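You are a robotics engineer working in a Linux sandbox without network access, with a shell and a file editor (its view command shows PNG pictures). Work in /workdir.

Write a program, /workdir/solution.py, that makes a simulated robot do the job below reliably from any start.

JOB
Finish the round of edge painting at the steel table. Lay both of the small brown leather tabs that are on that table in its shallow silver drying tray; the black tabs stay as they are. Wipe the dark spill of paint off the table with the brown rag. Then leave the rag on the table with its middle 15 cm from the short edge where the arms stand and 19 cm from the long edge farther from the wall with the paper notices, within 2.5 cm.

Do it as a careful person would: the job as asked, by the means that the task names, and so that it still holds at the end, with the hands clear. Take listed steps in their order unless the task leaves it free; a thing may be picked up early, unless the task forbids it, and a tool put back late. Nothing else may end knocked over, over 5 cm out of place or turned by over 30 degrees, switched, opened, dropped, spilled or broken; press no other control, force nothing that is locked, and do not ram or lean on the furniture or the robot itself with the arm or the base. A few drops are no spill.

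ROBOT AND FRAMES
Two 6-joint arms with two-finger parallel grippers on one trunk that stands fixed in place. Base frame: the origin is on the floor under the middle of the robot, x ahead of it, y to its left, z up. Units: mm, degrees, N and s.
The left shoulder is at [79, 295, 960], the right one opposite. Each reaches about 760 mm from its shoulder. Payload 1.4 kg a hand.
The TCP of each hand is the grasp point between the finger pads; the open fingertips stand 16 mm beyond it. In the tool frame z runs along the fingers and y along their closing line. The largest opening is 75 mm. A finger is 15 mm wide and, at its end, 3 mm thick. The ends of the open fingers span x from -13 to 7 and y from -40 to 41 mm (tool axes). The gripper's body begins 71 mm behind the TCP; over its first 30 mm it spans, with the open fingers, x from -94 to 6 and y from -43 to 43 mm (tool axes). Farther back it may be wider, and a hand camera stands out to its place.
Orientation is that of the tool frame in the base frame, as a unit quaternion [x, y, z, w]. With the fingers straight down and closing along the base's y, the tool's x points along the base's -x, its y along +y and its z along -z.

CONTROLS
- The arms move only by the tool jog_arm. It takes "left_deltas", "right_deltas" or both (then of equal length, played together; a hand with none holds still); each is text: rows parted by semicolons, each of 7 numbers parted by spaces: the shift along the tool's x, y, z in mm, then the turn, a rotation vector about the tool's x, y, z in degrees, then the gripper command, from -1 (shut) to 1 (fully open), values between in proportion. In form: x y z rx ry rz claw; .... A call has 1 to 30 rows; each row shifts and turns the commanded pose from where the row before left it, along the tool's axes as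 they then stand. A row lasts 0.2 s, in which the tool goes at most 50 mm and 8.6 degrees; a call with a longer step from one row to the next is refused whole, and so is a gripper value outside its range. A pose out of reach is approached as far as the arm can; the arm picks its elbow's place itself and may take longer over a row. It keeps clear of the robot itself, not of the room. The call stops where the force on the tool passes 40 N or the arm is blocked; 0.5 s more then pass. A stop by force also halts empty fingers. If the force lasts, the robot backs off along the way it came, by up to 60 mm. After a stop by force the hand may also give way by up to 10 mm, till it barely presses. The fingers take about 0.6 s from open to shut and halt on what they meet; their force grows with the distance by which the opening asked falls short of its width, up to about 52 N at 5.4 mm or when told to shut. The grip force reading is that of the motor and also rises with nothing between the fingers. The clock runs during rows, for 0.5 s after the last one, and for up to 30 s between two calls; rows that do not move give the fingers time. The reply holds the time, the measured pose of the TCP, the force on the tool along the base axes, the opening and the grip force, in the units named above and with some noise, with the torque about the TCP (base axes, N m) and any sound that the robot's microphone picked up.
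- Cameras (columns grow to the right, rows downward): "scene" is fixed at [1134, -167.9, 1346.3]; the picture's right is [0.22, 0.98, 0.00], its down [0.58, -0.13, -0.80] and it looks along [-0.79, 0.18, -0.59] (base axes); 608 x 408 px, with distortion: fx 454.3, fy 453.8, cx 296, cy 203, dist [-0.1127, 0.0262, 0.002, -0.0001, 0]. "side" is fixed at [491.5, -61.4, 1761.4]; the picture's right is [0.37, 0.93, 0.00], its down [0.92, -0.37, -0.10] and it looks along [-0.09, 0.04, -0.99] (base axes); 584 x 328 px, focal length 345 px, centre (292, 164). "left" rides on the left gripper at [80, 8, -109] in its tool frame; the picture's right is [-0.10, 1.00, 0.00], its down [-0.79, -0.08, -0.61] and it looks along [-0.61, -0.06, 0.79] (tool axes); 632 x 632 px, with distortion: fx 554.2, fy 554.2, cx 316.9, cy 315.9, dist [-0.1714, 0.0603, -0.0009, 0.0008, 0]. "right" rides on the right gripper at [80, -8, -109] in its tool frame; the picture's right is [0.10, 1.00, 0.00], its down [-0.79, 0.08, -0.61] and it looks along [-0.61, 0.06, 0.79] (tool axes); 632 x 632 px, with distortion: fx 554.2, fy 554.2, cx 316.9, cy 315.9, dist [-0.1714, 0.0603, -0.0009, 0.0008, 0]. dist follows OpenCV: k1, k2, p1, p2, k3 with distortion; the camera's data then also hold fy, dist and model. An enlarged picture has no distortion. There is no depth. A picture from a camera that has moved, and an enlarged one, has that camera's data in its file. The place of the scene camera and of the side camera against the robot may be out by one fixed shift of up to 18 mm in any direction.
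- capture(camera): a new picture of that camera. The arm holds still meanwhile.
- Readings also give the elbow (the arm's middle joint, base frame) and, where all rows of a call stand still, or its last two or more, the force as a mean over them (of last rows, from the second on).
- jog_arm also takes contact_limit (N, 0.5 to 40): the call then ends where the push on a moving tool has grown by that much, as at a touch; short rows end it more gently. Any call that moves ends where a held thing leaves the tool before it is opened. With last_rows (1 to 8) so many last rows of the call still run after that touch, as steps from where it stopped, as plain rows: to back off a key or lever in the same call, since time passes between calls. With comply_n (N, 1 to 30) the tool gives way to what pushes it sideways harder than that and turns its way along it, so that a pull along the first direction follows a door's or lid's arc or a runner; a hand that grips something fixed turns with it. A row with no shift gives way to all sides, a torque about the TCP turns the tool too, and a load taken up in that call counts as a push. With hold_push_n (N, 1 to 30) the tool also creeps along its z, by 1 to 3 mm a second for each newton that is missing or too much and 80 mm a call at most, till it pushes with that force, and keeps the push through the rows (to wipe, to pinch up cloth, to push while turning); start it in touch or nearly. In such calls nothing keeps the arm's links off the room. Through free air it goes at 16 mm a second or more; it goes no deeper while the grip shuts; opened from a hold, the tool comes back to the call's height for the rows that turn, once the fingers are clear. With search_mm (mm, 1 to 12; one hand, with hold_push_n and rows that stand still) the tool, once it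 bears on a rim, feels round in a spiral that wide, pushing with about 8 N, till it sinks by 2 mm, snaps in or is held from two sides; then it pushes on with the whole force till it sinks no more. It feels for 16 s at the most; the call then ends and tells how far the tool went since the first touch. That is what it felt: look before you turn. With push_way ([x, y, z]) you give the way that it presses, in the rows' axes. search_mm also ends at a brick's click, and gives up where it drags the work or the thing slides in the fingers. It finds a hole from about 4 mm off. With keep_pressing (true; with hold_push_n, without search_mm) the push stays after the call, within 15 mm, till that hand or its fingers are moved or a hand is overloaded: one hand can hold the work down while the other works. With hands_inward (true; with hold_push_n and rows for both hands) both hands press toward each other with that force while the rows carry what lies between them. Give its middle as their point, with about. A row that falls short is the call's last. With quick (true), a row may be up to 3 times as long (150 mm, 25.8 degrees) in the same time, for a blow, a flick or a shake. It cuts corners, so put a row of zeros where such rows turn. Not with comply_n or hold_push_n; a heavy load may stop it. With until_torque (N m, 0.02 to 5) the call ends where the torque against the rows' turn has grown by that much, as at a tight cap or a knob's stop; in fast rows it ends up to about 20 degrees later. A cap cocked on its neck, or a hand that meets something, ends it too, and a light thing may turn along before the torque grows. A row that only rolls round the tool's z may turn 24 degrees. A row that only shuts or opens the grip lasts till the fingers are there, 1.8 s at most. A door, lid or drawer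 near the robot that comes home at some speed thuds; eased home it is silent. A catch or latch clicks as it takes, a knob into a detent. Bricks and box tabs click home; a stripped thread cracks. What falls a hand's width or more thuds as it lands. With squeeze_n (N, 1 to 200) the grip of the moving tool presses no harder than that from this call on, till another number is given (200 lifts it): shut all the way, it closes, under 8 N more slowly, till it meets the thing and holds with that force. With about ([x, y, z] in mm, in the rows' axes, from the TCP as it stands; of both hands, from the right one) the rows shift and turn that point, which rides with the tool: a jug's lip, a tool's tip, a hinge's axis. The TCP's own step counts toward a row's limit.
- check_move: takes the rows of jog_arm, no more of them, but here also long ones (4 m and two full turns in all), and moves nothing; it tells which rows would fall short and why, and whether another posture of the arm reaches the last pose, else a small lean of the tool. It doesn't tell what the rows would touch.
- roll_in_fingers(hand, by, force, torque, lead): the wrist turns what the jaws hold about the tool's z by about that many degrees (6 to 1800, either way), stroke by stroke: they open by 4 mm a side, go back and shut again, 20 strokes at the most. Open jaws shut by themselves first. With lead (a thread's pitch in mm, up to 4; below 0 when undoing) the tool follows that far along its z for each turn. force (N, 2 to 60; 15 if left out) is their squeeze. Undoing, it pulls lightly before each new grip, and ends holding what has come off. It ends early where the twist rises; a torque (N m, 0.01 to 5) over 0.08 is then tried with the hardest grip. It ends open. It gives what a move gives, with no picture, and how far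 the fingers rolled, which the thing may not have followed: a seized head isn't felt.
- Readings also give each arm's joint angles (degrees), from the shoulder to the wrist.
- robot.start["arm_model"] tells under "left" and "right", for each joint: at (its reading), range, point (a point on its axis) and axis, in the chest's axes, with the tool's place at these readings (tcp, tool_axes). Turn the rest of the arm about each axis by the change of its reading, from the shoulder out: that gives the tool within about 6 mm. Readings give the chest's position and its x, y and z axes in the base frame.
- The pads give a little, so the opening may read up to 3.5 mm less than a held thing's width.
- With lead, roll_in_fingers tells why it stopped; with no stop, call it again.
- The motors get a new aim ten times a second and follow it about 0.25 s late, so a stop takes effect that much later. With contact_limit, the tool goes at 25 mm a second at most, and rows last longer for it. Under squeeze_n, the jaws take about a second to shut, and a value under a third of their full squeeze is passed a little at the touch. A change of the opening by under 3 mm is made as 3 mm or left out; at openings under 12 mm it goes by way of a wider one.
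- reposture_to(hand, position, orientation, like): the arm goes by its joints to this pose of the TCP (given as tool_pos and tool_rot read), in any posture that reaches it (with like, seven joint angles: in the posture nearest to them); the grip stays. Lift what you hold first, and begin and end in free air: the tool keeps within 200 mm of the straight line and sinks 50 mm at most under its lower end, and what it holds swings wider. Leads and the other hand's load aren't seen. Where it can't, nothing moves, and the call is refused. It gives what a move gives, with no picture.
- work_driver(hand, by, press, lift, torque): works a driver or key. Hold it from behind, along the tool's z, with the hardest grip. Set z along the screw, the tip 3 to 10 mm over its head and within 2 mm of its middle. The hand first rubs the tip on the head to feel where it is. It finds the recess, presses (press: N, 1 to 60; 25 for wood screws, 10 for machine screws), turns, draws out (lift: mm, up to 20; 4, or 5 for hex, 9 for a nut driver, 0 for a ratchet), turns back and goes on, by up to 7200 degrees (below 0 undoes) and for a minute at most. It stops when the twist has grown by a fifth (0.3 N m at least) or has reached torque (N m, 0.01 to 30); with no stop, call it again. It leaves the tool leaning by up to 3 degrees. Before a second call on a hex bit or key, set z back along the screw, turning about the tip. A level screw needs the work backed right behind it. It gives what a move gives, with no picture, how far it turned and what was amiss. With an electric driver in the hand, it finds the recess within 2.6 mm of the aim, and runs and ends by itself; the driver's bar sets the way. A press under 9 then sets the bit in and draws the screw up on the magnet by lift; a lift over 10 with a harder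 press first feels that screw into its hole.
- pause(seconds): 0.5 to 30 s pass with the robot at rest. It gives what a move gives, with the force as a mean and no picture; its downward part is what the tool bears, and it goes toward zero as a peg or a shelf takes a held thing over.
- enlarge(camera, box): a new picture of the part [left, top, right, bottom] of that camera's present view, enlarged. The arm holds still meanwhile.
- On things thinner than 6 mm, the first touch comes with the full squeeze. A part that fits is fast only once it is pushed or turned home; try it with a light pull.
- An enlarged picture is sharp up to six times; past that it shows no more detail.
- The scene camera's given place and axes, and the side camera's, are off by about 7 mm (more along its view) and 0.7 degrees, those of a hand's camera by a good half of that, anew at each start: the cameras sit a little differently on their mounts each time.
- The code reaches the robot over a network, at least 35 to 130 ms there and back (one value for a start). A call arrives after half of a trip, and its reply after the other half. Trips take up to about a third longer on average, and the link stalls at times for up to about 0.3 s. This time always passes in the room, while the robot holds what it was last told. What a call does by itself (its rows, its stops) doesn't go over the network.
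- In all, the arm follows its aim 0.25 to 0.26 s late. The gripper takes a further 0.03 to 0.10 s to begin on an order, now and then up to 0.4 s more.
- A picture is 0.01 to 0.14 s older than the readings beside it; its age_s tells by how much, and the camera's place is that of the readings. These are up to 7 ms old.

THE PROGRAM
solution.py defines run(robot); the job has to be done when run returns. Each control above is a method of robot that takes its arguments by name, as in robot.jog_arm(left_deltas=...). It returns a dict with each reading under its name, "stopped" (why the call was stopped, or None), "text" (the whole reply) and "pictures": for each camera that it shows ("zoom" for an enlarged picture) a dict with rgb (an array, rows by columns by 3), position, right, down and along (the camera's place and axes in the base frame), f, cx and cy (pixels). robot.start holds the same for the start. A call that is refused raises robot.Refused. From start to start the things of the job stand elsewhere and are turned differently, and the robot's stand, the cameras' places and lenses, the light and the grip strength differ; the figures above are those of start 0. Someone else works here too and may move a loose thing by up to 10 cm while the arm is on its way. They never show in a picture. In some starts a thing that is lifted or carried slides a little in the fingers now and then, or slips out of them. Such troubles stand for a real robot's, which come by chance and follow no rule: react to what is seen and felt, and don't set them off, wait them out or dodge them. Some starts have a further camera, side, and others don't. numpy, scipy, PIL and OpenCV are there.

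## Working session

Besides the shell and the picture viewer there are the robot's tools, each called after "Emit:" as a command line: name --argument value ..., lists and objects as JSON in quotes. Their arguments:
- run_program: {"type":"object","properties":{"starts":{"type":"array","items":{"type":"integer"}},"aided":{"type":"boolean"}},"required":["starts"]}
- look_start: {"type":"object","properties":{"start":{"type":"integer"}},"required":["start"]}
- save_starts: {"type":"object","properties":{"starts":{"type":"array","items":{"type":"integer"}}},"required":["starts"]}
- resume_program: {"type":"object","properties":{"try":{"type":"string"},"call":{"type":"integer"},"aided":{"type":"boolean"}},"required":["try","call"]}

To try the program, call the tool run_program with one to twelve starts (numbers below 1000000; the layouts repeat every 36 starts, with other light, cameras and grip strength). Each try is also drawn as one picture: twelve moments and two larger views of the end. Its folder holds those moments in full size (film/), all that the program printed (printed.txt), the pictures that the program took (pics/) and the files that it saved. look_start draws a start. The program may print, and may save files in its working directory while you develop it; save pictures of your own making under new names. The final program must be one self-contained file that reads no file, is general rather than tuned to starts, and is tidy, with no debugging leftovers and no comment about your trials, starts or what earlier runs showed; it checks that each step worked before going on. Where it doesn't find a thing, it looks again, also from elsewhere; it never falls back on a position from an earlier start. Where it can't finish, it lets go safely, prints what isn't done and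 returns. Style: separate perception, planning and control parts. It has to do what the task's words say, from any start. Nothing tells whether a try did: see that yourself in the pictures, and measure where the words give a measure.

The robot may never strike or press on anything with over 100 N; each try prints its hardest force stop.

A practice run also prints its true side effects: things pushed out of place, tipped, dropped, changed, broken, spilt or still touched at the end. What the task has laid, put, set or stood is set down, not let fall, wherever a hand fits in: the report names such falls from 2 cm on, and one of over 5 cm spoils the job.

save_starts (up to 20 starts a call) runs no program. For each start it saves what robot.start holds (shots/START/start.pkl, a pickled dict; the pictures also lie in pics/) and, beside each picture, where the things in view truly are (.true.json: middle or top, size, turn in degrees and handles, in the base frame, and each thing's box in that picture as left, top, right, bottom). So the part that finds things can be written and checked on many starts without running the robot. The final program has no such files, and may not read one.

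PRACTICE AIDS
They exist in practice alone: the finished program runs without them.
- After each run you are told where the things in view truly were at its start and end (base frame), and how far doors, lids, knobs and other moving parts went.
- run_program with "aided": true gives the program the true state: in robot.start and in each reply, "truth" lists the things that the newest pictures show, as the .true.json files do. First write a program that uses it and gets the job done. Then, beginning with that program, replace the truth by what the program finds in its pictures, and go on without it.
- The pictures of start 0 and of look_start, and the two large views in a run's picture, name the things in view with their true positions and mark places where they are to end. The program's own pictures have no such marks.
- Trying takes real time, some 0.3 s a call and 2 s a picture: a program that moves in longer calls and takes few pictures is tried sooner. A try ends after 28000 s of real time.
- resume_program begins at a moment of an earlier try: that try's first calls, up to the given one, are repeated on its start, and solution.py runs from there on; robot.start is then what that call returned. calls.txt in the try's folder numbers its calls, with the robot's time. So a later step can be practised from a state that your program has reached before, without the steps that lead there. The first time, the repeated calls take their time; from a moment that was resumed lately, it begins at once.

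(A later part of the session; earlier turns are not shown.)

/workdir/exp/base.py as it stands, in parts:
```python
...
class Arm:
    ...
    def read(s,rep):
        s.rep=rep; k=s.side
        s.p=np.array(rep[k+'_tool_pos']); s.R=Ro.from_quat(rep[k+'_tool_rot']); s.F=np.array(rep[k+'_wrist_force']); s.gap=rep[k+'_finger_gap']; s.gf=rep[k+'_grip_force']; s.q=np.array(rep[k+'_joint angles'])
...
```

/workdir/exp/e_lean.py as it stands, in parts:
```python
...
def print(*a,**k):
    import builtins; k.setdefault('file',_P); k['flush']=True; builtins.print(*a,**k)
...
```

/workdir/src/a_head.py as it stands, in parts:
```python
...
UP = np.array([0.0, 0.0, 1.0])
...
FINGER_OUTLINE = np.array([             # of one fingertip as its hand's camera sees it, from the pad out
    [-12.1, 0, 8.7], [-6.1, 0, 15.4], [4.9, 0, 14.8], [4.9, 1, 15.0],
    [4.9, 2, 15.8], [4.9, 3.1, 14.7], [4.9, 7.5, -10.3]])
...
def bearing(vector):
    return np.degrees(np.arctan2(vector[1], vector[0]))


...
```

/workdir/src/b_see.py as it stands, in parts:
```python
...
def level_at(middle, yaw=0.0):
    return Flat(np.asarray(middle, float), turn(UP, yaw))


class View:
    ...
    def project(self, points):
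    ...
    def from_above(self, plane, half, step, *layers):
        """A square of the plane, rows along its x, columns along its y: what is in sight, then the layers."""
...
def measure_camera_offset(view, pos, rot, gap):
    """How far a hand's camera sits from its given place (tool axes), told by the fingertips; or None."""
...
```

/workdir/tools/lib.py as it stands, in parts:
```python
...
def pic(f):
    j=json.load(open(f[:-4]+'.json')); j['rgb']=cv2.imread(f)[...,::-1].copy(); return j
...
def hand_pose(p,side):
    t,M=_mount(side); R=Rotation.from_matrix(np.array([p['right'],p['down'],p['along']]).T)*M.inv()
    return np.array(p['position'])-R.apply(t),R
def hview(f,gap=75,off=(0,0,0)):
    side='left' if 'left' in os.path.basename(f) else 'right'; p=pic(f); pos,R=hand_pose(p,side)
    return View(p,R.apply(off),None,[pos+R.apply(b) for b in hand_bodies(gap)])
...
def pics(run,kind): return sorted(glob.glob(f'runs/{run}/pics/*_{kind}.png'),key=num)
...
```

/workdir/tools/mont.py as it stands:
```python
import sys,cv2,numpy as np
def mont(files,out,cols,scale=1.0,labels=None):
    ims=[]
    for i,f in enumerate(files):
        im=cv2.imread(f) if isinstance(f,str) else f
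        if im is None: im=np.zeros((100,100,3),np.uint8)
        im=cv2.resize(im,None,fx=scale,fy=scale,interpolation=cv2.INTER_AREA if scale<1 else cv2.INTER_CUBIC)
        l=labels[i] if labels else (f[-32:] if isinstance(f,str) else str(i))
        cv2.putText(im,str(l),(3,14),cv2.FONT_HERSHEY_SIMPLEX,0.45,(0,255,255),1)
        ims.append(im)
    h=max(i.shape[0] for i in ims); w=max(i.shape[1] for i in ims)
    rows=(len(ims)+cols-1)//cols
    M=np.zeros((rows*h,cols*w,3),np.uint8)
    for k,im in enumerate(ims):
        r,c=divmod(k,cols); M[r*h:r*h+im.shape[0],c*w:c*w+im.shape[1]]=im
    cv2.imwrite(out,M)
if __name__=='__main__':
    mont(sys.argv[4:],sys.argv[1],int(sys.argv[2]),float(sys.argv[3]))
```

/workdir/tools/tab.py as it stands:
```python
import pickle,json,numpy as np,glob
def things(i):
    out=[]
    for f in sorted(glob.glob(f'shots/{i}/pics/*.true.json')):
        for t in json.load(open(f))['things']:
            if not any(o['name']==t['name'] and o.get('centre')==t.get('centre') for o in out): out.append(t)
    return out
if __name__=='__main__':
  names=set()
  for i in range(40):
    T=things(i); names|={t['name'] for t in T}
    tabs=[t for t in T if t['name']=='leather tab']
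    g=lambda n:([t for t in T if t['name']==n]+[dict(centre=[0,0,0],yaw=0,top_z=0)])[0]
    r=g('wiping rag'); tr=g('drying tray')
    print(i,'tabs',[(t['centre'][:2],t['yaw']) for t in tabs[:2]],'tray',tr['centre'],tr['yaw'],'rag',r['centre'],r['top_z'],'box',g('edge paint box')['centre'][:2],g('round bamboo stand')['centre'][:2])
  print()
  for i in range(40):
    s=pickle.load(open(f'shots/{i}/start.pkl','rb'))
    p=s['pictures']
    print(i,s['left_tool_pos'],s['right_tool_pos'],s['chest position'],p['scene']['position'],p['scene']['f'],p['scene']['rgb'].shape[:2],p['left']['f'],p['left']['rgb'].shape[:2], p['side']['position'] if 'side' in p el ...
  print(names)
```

View /workdir/view/fdiff.png

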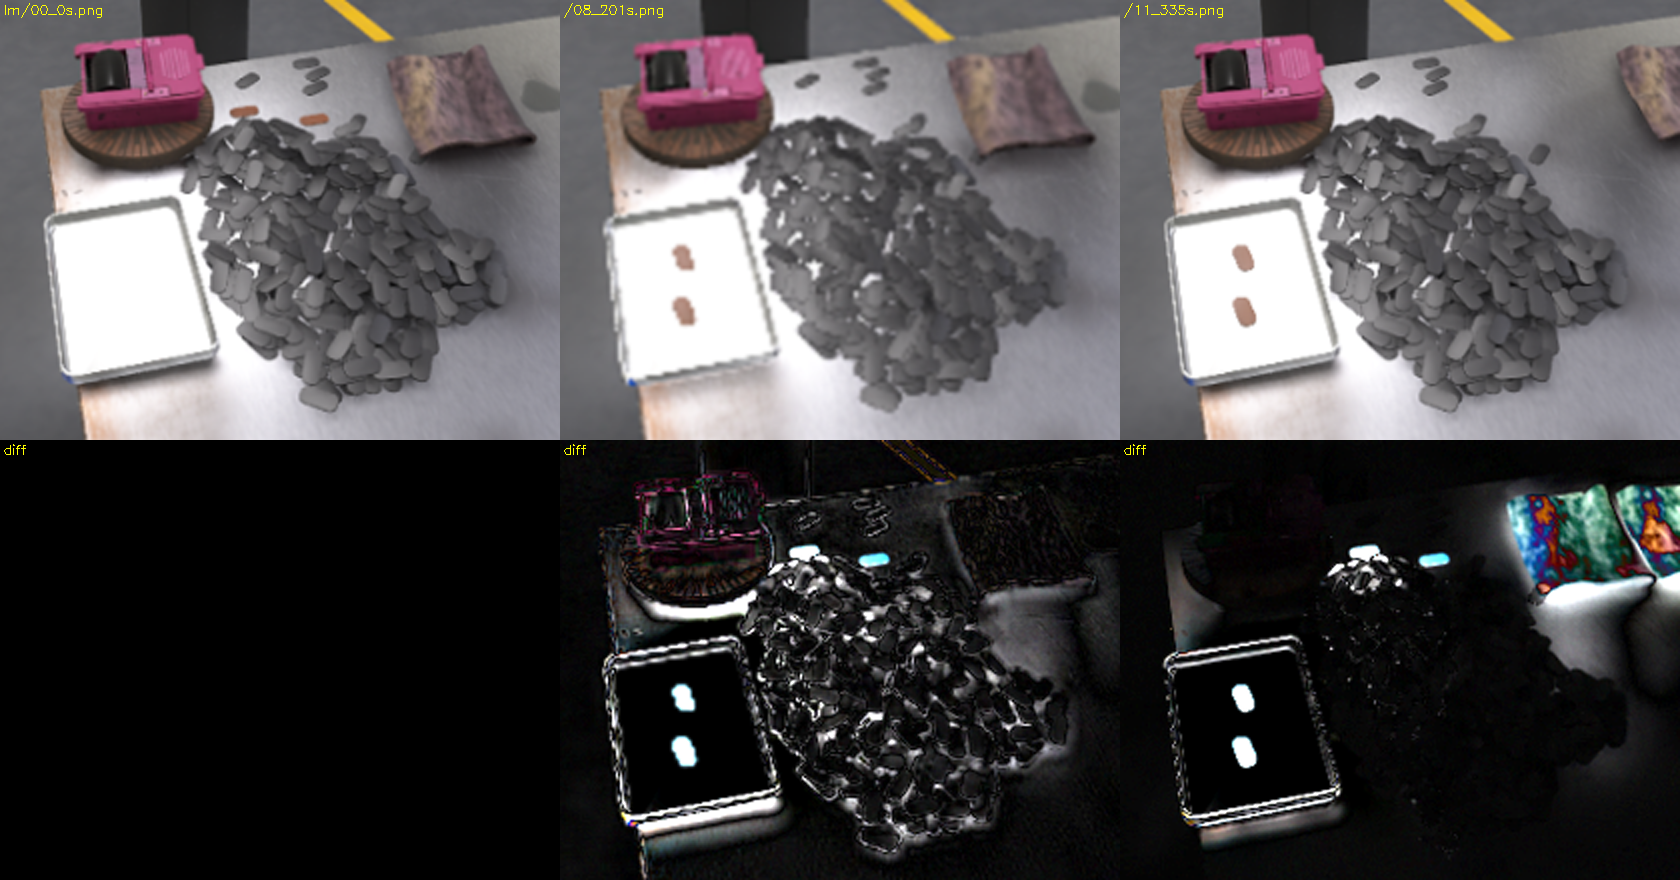

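```bash
cd /workdir; r=runs/063_start9222/pics; python3 tools/mont.py view/m.png 4 0.63 $r/180_right.png $r/181_zoom.png $r/188_right.png $r/201_right.png $r/202_zoom.png $r/220_right.png $r/221_zoom.png $r/240_right.png; sed -n 175,245p runs/063_start9222/calls.txt | tr '\n' ';'
```

```text
175 121.0 s check_move;176 124.1 s jog_arm;177 124.2 s capture;178 125.3 s pause;179 125.4 s capture;180 126.5 s pause;181 126.6 s capture;182 126.7 s enlarge;183 129.2 s jog_arm;184 130.5 s jog_arm;185 131.7 s jog_arm;186 132.9 s jog_arm;187 134.1 s jog_arm;188 135.3 s jog_arm;189 136.5 s jog_arm;190 137.6 s jog_arm;191 138.6 s jog_arm;192 139.6 s jog_arm;193 140.6 s jog_arm;194 141.6 s jog_arm;195 142.6 s jog_arm;196 142.6 s capture;197 143.8 s pause;198 143.8 s capture;199 143.9 s enlarge;200 145.0 s jog_arm;201 146.0 s jog_arm;202 146.9 s jog_arm;203 147.9 s jog_arm;204 148.9 s jog_arm;205 149.9 s jog_arm;206 150.9 s jog_arm;207 151.9 s jog_arm;208 152.8 s jog_arm;209 153.8 s jog_arm;210 154.8 s jog_arm;211 157.0 s jog_arm;212 158.8 s jog_arm;213 161.0 s jog_arm;214 161.1 s capture;215 162.2 s pause;216 162.2 s capture;217 162.4 s check_move;218 162.4 s check_move;219 162.5 s check_move;220 162.6 s check_move;221 162.7 s check_move;222 162.7 s check_move;223 162.8 s check_move;224 162.9 s check_move;225 162.9 s check_move;226 163.0 s check_move;227 163.1 s check_move;228 163.2 s check_move;229 163.2 s check_move;230 163.3 s check_move;231 163.4 s check_move;232 163.5 s check_move;233 163.6 s check_move;234 163.7 s check_move;235 163.7 s check_move;236 167.7 s jog_arm;237 167.8 s capture;238 168.4 s capture;239 169.0 s capture;240 170.1 s pause;241 170.1 s capture;242 171.7 s jog_arm;243 172.8 s jog_arm;244 174.0 s jog_arm;245 175.2 s jog_arm;
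```

View /workdir/view/m.png

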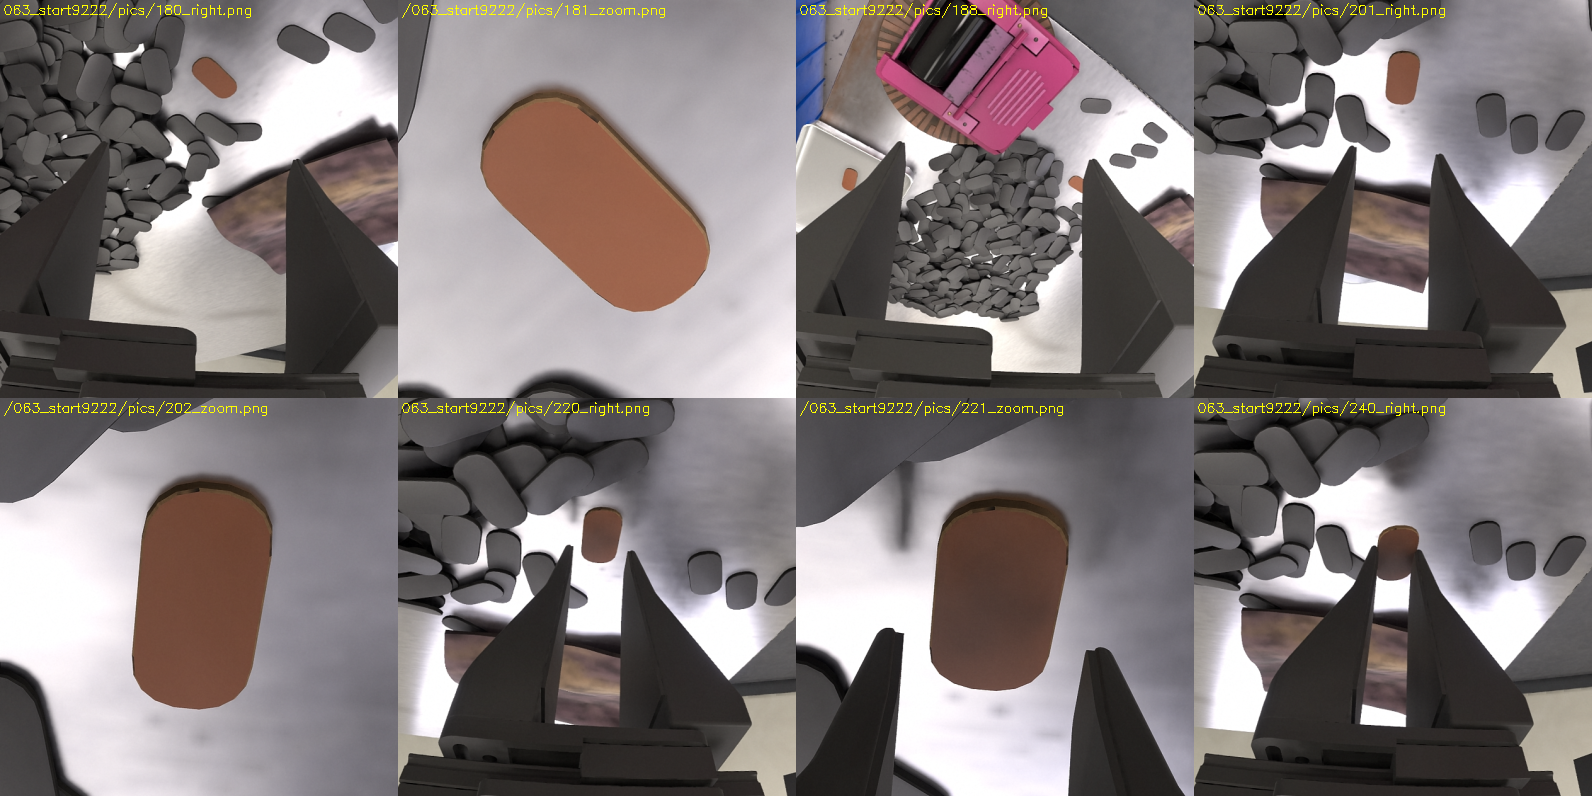

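```bash
cd /workdir; r=runs/063_start9222/pics; python3 tools/mont.py view/m.png 4 0.63 $r/035_right.png $r/036_zoom.png $r/061_right.png $r/062_zoom.png $r/075_right.png $r/076_zoom.png $r/097_right.png $r/148_right.png; sed -n 50,112p runs/063_start9222/calls.txt | tr '\n' ';'
```

```text
50 33.7 s pause;51 33.8 s capture;52 34.0 s check_move;53 37.0 s jog_arm;54 37.0 s capture;55 38.1 s pause;56 38.2 s capture;57 38.4 s enlarge;58 40.6 s jog_arm;59 42.2 s jog_arm;60 43.4 s jog_arm;61 44.6 s jog_arm;62 45.8 s jog_arm;63 46.9 s jog_arm;64 48.1 s jog_arm;65 49.3 s jog_arm;66 49.4 s capture;67 50.5 s pause;68 50.6 s capture;69 50.7 s enlarge;70 51.8 s jog_arm;71 52.8 s jog_arm;72 53.8 s jog_arm;73 54.7 s jog_arm;74 55.7 s jog_arm;75 56.7 s jog_arm;76 57.7 s jog_arm;77 58.8 s jog_arm;78 59.8 s jog_arm;79 60.8 s jog_arm;80 61.8 s jog_arm;81 64.2 s jog_arm;82 65.9 s jog_arm;83 68.1 s jog_arm;84 68.2 s capture;85 69.3 s pause;86 69.4 s capture;87 69.5 s check_move;88 69.6 s check_move;89 69.7 s check_move;90 69.7 s check_move;91 69.8 s check_move;92 69.9 s check_move;93 70.0 s check_move;94 70.0 s check_move;95 70.1 s check_move;96 70.2 s check_move;97 70.3 s check_move;98 70.3 s check_move;99 70.4 s check_move;100 74.4 s jog_arm;101 74.5 s capture;102 76.2 s jog_arm;103 77.4 s jog_arm;104 78.6 s jog_arm;105 79.8 s jog_arm;106 80.9 s jog_arm;107 82.2 s jog_arm;108 83.4 s jog_arm;109 85.2 s jog_arm;110 86.2 s jog_arm;111 87.1 s jog_arm;112 88.1 s jog_arm;
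```

View /workdir/view/m.png

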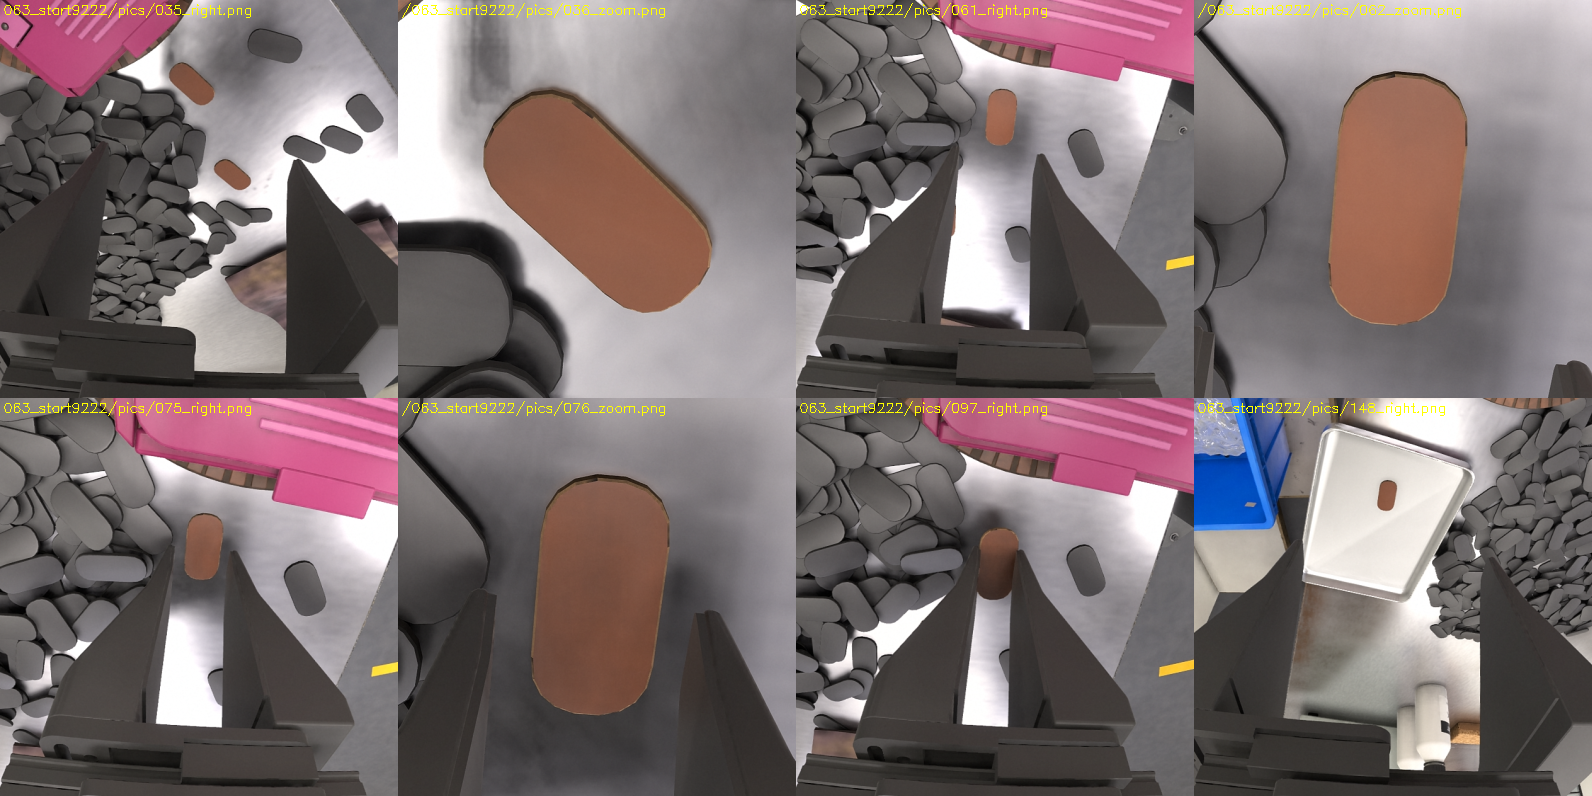

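```bash
cd /workdir; cat > /tmp/a.py <<'E'
exec(open('/workdir/tools/lib.py').read())
r='runs/063_start9222/pics/'
ims=[];lab=[]
for f in ['061_right','075_right','097_right','158_right','188_right']:
    v=hview(r+f+'.png')
    pl=level_at([452,-45,755])
    ins,rgb=v.from_above(pl,60,0.25,v.rgb)
    ims.append(np.uint8(rgb[...,::-1]).copy()); lab.append(f)
    print(f,hand_pose(pic(r+f+'.png'),'right')[0])
mont(ims,'view/m.png',3,1.0,lab)
E
python3 /tmp/a.py
```

```text
061_right [441.82 -29.23 820.91]
075_right [440.17 -29.73 780.24]
097_right [438.69 -30.19 801.29]
158_right [ 547.47 -170.67  909.25]
188_right [ 396.69 -132.97  973.82]
```

View /workdir/view/m.png

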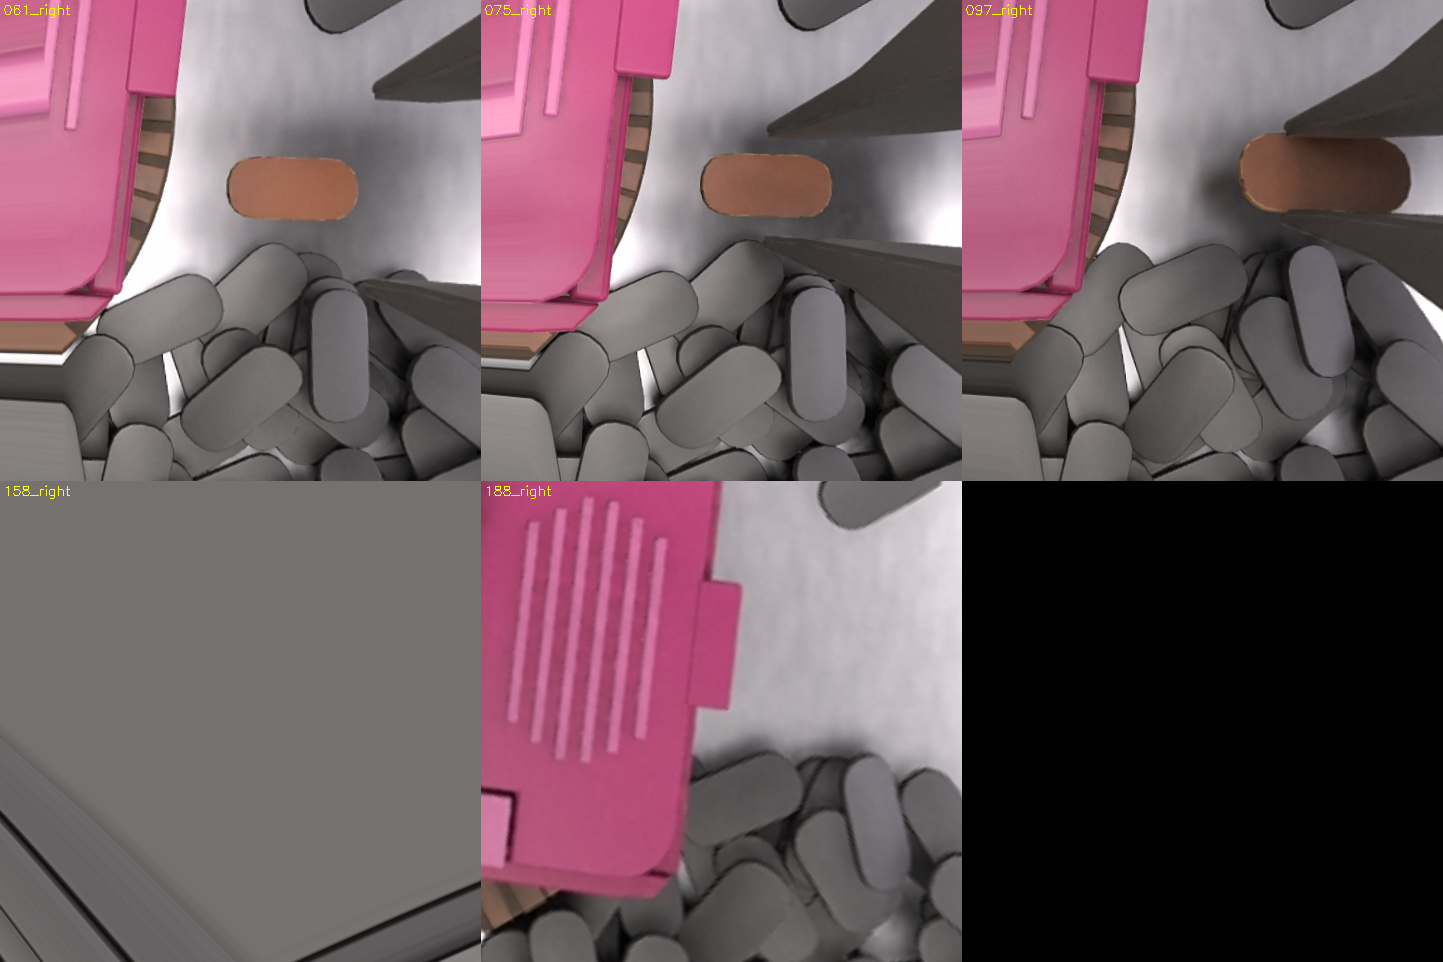

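```bash
cd /workdir; cat > /tmp/a.py <<'E'
exec(open('/workdir/tools/lib.py').read())
r='063_start9888'
ims=[];lab=[]
for f in pics(r,'right'):
    pos,R=hand_pose(pic(f),'right')
    if pos[2]<790:
        print(os.path.basename(f),pos,'yaw',round(bearing(R.apply([0,1,0]))),'lean',round(np.degrees(np.arccos(-R.apply(UP)[2]))))
        lab.append(os.path.basename(f)); ims.append(cv2.imread(f)[80:400,160:480])
print(len(ims))
mont(ims[1::2],'view/m.png',5,1.0,lab[1::2])
E
python3 /tmp/a.py
```

```text
089_right.png [468.15 -46.58 768.85] yaw 179 lean 4
091_right.png [468.04 -46.49 768.74] yaw 179 lean 4
171_right.png [457.   -47.86 769.21] yaw -180 lean 4
173_right.png [456.98 -47.87 769.1 ] yaw -180 lean 4
253_right.png [467.91 -55.47 766.75] yaw 95 lean 4
255_right.png [467.8  -55.36 766.75] yaw 95 lean 4
271_right.png [469.49 -56.3  766.83] yaw 95 lean 5
273_right.png [469.47 -56.32 766.92] yaw 95 lean 5
351_right.png [451.69 -50.73 763.86] yaw -176 lean 4
353_right.png [451.7  -50.72 763.77] yaw -176 lean 4
474_right.png [448.3  -48.97 770.72] yaw -174 lean 10
476_right.png [448.18 -48.99 770.61] yaw -174 lean 10
554_right.png [454.91 -57.42 766.45] yaw 96 lean 4
556_right.png [454.81 -57.42 766.55] yaw 96 lean 4
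565_right.png [455.84 -59.45 766.65] yaw 96 lean 4
567_right.png [455.84 -59.58 766.64] yaw 96 lean 4
643_right.png [438.03 -55.18 766.09] yaw -174 lean 4
645_right.png [438.03 -55.18 765.99] yaw -174 lean 4
772_right.png [434.76 -55.67 766.88] yaw -169 lean 9
774_right.png [434.74 -55.69 766.87] yaw -169 lean 9
896_right.png [436.01 -65.5  778.91] yaw -171 lean 4
898_right.png [436.   -65.5  778.81] yaw -171 lean 4
1007_right.png [ 442.75 -131.41  777.66] yaw 89 lean 10
1009_right.png [ 442.62 -131.43  777.54] yaw 89 lean 10
24
```

View /workdir/view/m.png

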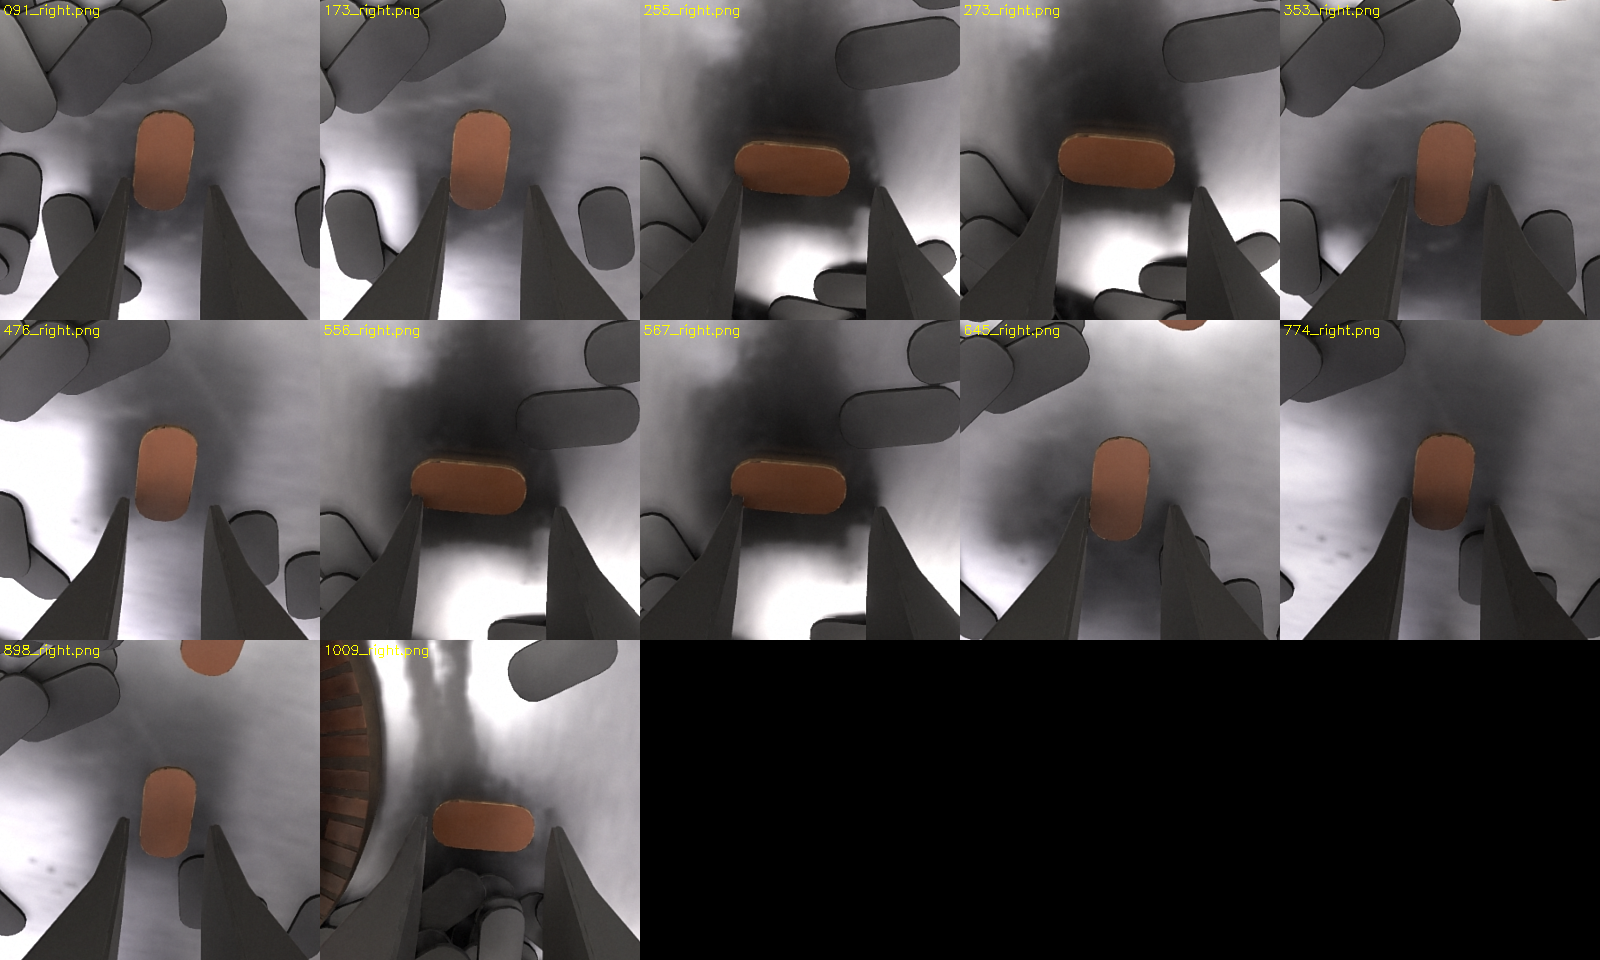

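```bash
cd /workdir; cat > /tmp/a.py <<'E'
exec(open('/workdir/tools/lib.py').read())
r='063_start9888'
ims=[];lab=[]
k=0
for f in pics(r,'right'):
    pos,R=hand_pose(pic(f),'right')
    if 800<pos[2]<835 and pos[1]<-200 and pos[0]>540:
        res=[]
        for gap in (45,35,55):
            o=measure_camera_offset(hview(f,gap),pos,R,gap); res.append(o)
        print(os.path.basename(f),pos,'lean',round(np.degrees(np.arccos(-R.apply(UP)[2]))),res)
        lab.append(os.path.basename(f)); ims.append(cv2.imread(f))
print(len(ims))
mont(ims[1:7:2]+ims[-5::2],'view/m.png',3,0.8,lab[1:7:2]+lab[-5::2])
E
python3 /tmp/a.py
```

```text
022_right.png [ 607.97 -292.92  834.52] lean 18 [None, None, None]
024_right.png [ 607.98 -292.8   834.54] lean 18 [None, None, None]
031_right.png [ 634.51 -291.27  824.97] lean 29 [None, None, array([ 6.71, -4.58, -5.7 ])]
033_right.png [ 634.5  -291.25  824.95] lean 29 [None, None, array([ 6.71, -4.58, -5.7 ])]
116_right.png [ 612.45 -296.77  833.16] lean 26 [None, None, None]
118_right.png [ 612.31 -296.9   832.88] lean 26 [None, None, None]
197_right.png [ 609.82 -300.19  827.78] lean 20 [array([ 6.81, -4.58, -5.77]), None, None]
199_right.png [ 609.82 -300.2   827.79] lean 20 [array([ 6.81, -4.58, -5.77]), None, None]
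204_right.png [ 594.7  -299.68  821.06] lean 19 [None, None, None]
206_right.png [ 594.56 -299.78  820.91] lean 19 [None, None, None]
208_right.png [ 594.56 -299.8   820.91] lean 19 [None, None, None]
296_right.png [ 619.91 -299.5   828.18] lean 26 [array([ 6.72, -4.6 , -5.58]), None, None]
298_right.png [ 617.19 -300.21  824.89] lean 26 [None, None, None]
300_right.png [ 617.18 -300.21  824.88] lean 26 [None, None, None]
373_right.png [ 607.82 -300.09  828.46] lean 19 [None, None, None]
375_right.png [ 607.94 -300.09  828.58] lean 19 [None, None, None]
380_right.png [ 593.84 -300.8   821.49] lean 19 [None, None, None]
382_right.png [ 593.84 -300.9   821.49] lean 19 [None, None, None]
387_right.png [ 624.29 -299.99  831.8 ] lean 26 [None, None, array([ 6.01, -4.46, -4.53])]
389_right.png [ 624.27 -299.99  831.67] lean 26 [None, None, array([ 6.03, -4.46, -4.5 ])]
425_right.png [ 613.43 -299.88  826.77] lean 26 [None, None, None]
427_right.png [ 613.31 -299.88  826.74] lean 26 [None, None, None]
438_right.png [ 628.45 -300.52  834.84] lean 26 [None, None, array([ 6.74, -4.59, -5.7 ])]
440_right.png [ 628.43 -300.52  834.7 ] lean 26 [None, None, array([ 6.74, -4.59, -5.7 ])]
499_right.png [ 609.59 -299.11  828.71] lean 20 [array([ 6.81, -4.58, -5.77]), None, None]
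501_right.png [ 609.62 -299.12  828.74] lean 20 [None, None, None]
505_right.png [ 594.8  -298.53  821.95] lean 19 [None, array([ 6.82, -4.6 , -5.75]), None]
507_right.png [ 594.8  -298.53  822.05] lean 19 [None, None, None]
589_right.png [ 612.64 -299.06  823.7 ] lean 25 [None, None, None]
591_right.png [ 612.53 -299.07  823.68] lean 25 [None, None, None]
593_right.png [ 612.52 -299.06  823.65] lean 25 [None, None, None]
667_right.png [ 611.41 -299.69  829.06] lean 20 [array([ 6.81, -4.58, -5.77]), None, None]
669_right.png [ 611.3  -299.69  829.05] lean 20 [array([ 6.81, -4.58, -5.77]), None, None]
673_right.png [ 593.75 -300.4   821.28] lean 19 [None, None, None]
675_right.png [ 593.65 -300.41  821.38] lean 19 [None, None, None]
680_right.png [ 625.37 -299.87  827.38] lean 26 [None, None, array([ 6.77, -4.59, -5.64])]
682_right.png [ 625.36 -299.87  827.25] lean 26 [None, None, array([ 6.77, -4.59, -5.64])]
717_right.png [ 607.28 -299.47  829.37] lean 20 [None, None, None]
719_right.png [ 607.4  -299.47  829.5 ] lean 20 [array([ 6.81, -4.58, -5.77]), None, None]
723_right.png [ 592.92 -299.82  820.96] lean 19 [None, None, None]
725_right.png [ 592.92 -299.92  820.96] lean 19 [None, None, None]
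795_right.png [ 608.52 -301.17  832.39] lean 20 [array([ 6.79, -4.58, -5.8 ]), None, None]
797_right.png [ 608.54 -301.19  832.42] lean 20 [array([ 6.79, -4.58, -5.8 ]), None, None]
801_right.png [ 592.67 -300.21  822.02] lean 19 [None, None, None]
803_right.png [ 592.67 -300.21  822.12] lean 19 [None, None, None]
808_right.png [ 626.26 -300.82  834.43] lean 27 [None, None, array([ 6.74, -4.59, -5.7 ])]
810_right.png [ 626.23 -300.83  834.29] lean 27 [None, None, array([ 6.77, -4.59, -5.69])]
848_right.png [ 611.37 -299.1   834.36] lean 20 [None, None, None]
850_right.png [ 611.36 -299.1   834.34] lean 20 [array([ 6.81, -4.58, -5.77]), None, None]
854_right.png [ 592.98 -299.94  821.41] lean 19 [None, None, None]
856_right.png [ 592.88 -299.95  821.51] lean 19 [None, None, None]
861_right.png [ 623.83 -301.25  833.03] lean 26 [None, None, array([ 6.76, -4.59, -5.67])]
863_right.png [ 623.72 -301.36  832.9 ] lean 26 [None, None, array([ 6.74, -4.59, -5.7 ])]
935_right.png [ 622.9  -302.96  802.41] lean 20 [None, None, None]
937_right.png [ 623.02 -302.96  802.44] lean 20 [None, None, None]
1055_right.png [ 682.21 -300.44  802.59] lean 38 [None, None, None]
1057_right.png [ 682.32 -300.54  802.72] lean 38 [None, None, None]
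57
```

View /workdir/view/m.png

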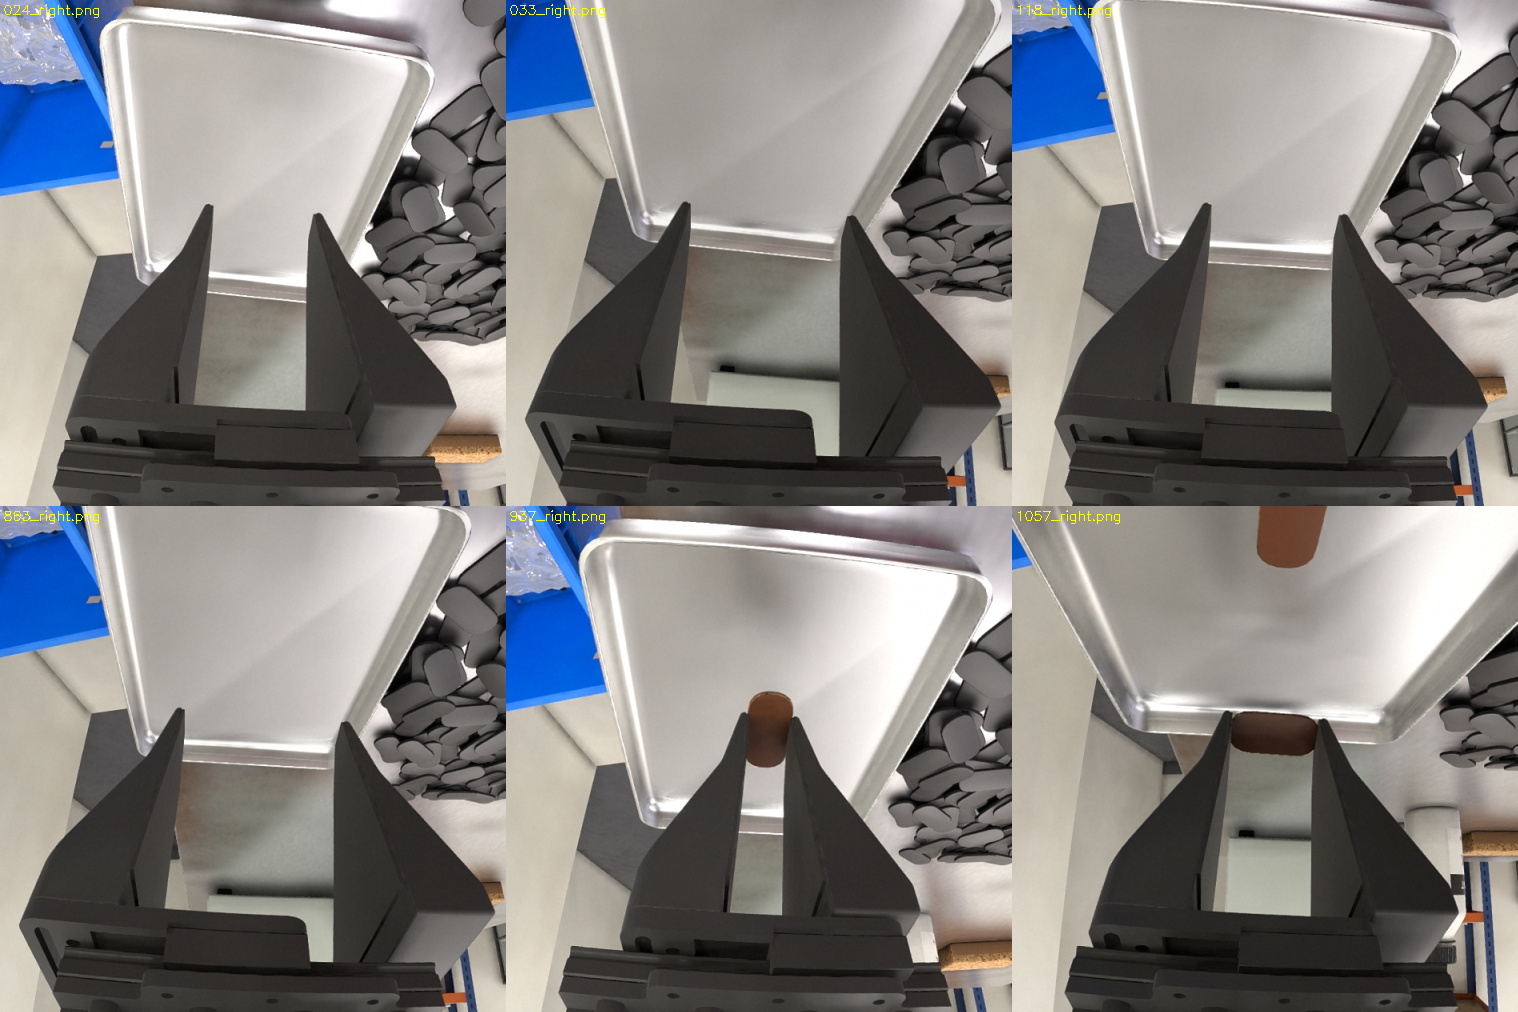

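```bash
cd /workdir; cat > /tmp/cal.py <<'E'
exec(open('/workdir/tools/lib.py').read())
def dbg(view,pos,rot,gap,span0=40):
    logs = np.log(cv2.GaussianBlur(view.rgb.max(axis=2), (0, 0), 0.8) + 10)
    tips, pixels, ms, sh = [], [], [], []
    for side in (-1, 1):
        corners = pos + rot.apply((FINGER_OUTLINE + [0, gap / 2, 0]) * [1, side, 1])
        drawn = view.project(corners)
        run = np.r_[0, np.cumsum(np.linalg.norm(np.diff(drawn, axis=0), axis=1))]
        ticks = np.arange(0, run[-1], 1.5)
        line = np.c_[np.interp(ticks, run, drawn[:, 0]), np.interp(ticks, run, drawn[:, 1])]
        out = side * np.gradient(line, axis=0)[:, ::-1] * [1, -1]
        out *= 1.2 / np.linalg.norm(out, axis=1, keepdims=True)
        weight = 1.0 + 3.0 * (np.abs(ticks - run[3]) < 7)
        shift = np.zeros(2)
        for span, step in ((span0, 1.0), (1, 0.2)):
            shifts = shift + np.stack(np.meshgrid(*[np.arange(-span, span + step / 2, step)] * 2), -1).reshape(-1, 1, 2)
            outer, inner = (cv2.remap(logs, np.float32(line + shifts + way), None, cv2.INTER_LINEAR) for way in (out, -out))
            match = np.tanh((outer - inner) / 0.3) @ weight / weight.sum()
            shift = shifts[np.argmax(match), 0]
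        ms.append(match.max()); sh.append(shift)
        tips.append(corners[3]); pixels.append(drawn[3] + shift)
    fit = least_squares(lambda v: (view.project(np.array(tips) - rot.apply(v)) - pixels).ravel(), np.zeros(3))
    return fit.x,np.array(ms),np.array(sh).ravel(),np.abs(fit.fun).max()
if __name__=='__main__':
  r='runs/063_start9888/pics/'
  for f,gap in (('024',45),('033',55),('118',45),('199',45),('206',35),('375',45),('382',35),('389',55)):
    f=r+f+'_right.png'; pos,R=hand_pose(pic(f),'right')
    o,*a=dbg(hview(f,gap),pos,R,gap); print(f[-14:],gap,o,*a)
    o2,*a=dbg(hview(f,gap,o),pos,R,gap,6); print('     second',o+o2,*a)
E
python3 /tmp/cal.py; grep -h measure_camera_offset runs/0[3-6]*/trace.txt | grep -c None;  grep -h measure_camera_offset runs/0[3-6]*/trace.txt | wc -l; grep -c "measure_camera_offset -> None" runs/0[3-6]*/trace.txt | grep -v ":0" | tr '\n' ' '
```

```text
/024_right.png 45 [ 29.8   -7.34 -37.96] [0.71 0.96] [34.8 26.6 -8.8  9.8] 6.505592827204339
     second [ 28.55  -7.71 -40.62] [0.97 0.93] [ 1.8 -7.   0.8 -7. ] 0.016317464614360233
/033_right.png 55 [ 6.71 -4.58 -5.7 ] [0.75 0.99] [20.2 12.6  7.8 10. ] 0.7655726914733805
     second [ 6.64 -4.58 -5.84] [0.97 0.99] [-0. -0. -0. -1.] 0.5078290734011262
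/118_right.png 45 [ 7.53 -4.57 -5.49] [0.73 0.99] [18.8 17.8  8.6 10.6] 3.136106606259716
     second [ 6.97 -4.64 -6.39] [0.98 0.99] [ 0.6 -3.2  0.2 -3.6] 0.21803550697137553
/199_right.png 45 [ 6.81 -4.58 -5.77] [0.75 0.99] [19.2 12.6  8.8 10.4] 0.6486615518292069
     second [ 6.72 -4.58 -5.89] [0.98 0.99] [-0.  -0.2 -0.  -0.8] 0.3054267299839353
/206_right.png 35 [ 7.11 -4.44 -4.58] [0.76 0.99] [17.  18.8 10.  10.6] 3.7690389905740744
     second [ 6.56 -4.57 -5.58] [0.98 0.99] [ 0.8 -3.4  0.4 -3.8] 0.21295316401483433
/375_right.png 45 [ 7.98 -4.48 -5.64] [0.75 0.99] [18.4 20.   8.  10.4] 4.318104419205611
     second [ 7.5  -4.71 -7.17] [0.98 0.99] [ 1.4 -4.   0.4 -4.6] 0.3041712634487794
/382_right.png 35 [ 6.06 -4.27 -2.86] [0.76 0.99] [16.  19.  10.8 10.6] 3.9430232104587617
     second [ 5.37 -4.4  -3.69] [0.98 0.99] [ 0.8 -3.4  0.6 -4. ] 0.3229894753146141
/389_right.png 55 [ 6.03 -4.46 -4.5 ] [0.75 0.99] [19.2 12.6  8.6 10.4] 0.6378154956980211
     second [ 5.84 -4.47 -4.52] [0.98 0.99] [-0.  -0.2  0.2 -1. ] 0.41777690049968896
12
187
runs/030_start14/trace.txt:1 runs/031_start9/trace.txt:1 runs/036_start23/trace.txt:1 runs/036_start30/trace.txt:1 runs/036_start31/trace.txt:1 runs/036_start32/trace.txt:1 runs/049_start1019/trace.txt:1 runs/049_start1020/trace.txt:1 runs/051_start2032/trace.txt:1 runs/051_start2038/trace.txt:1 runs/055_start3025/trace.txt:1 runs/055_start3034/trace.txt:1 
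```

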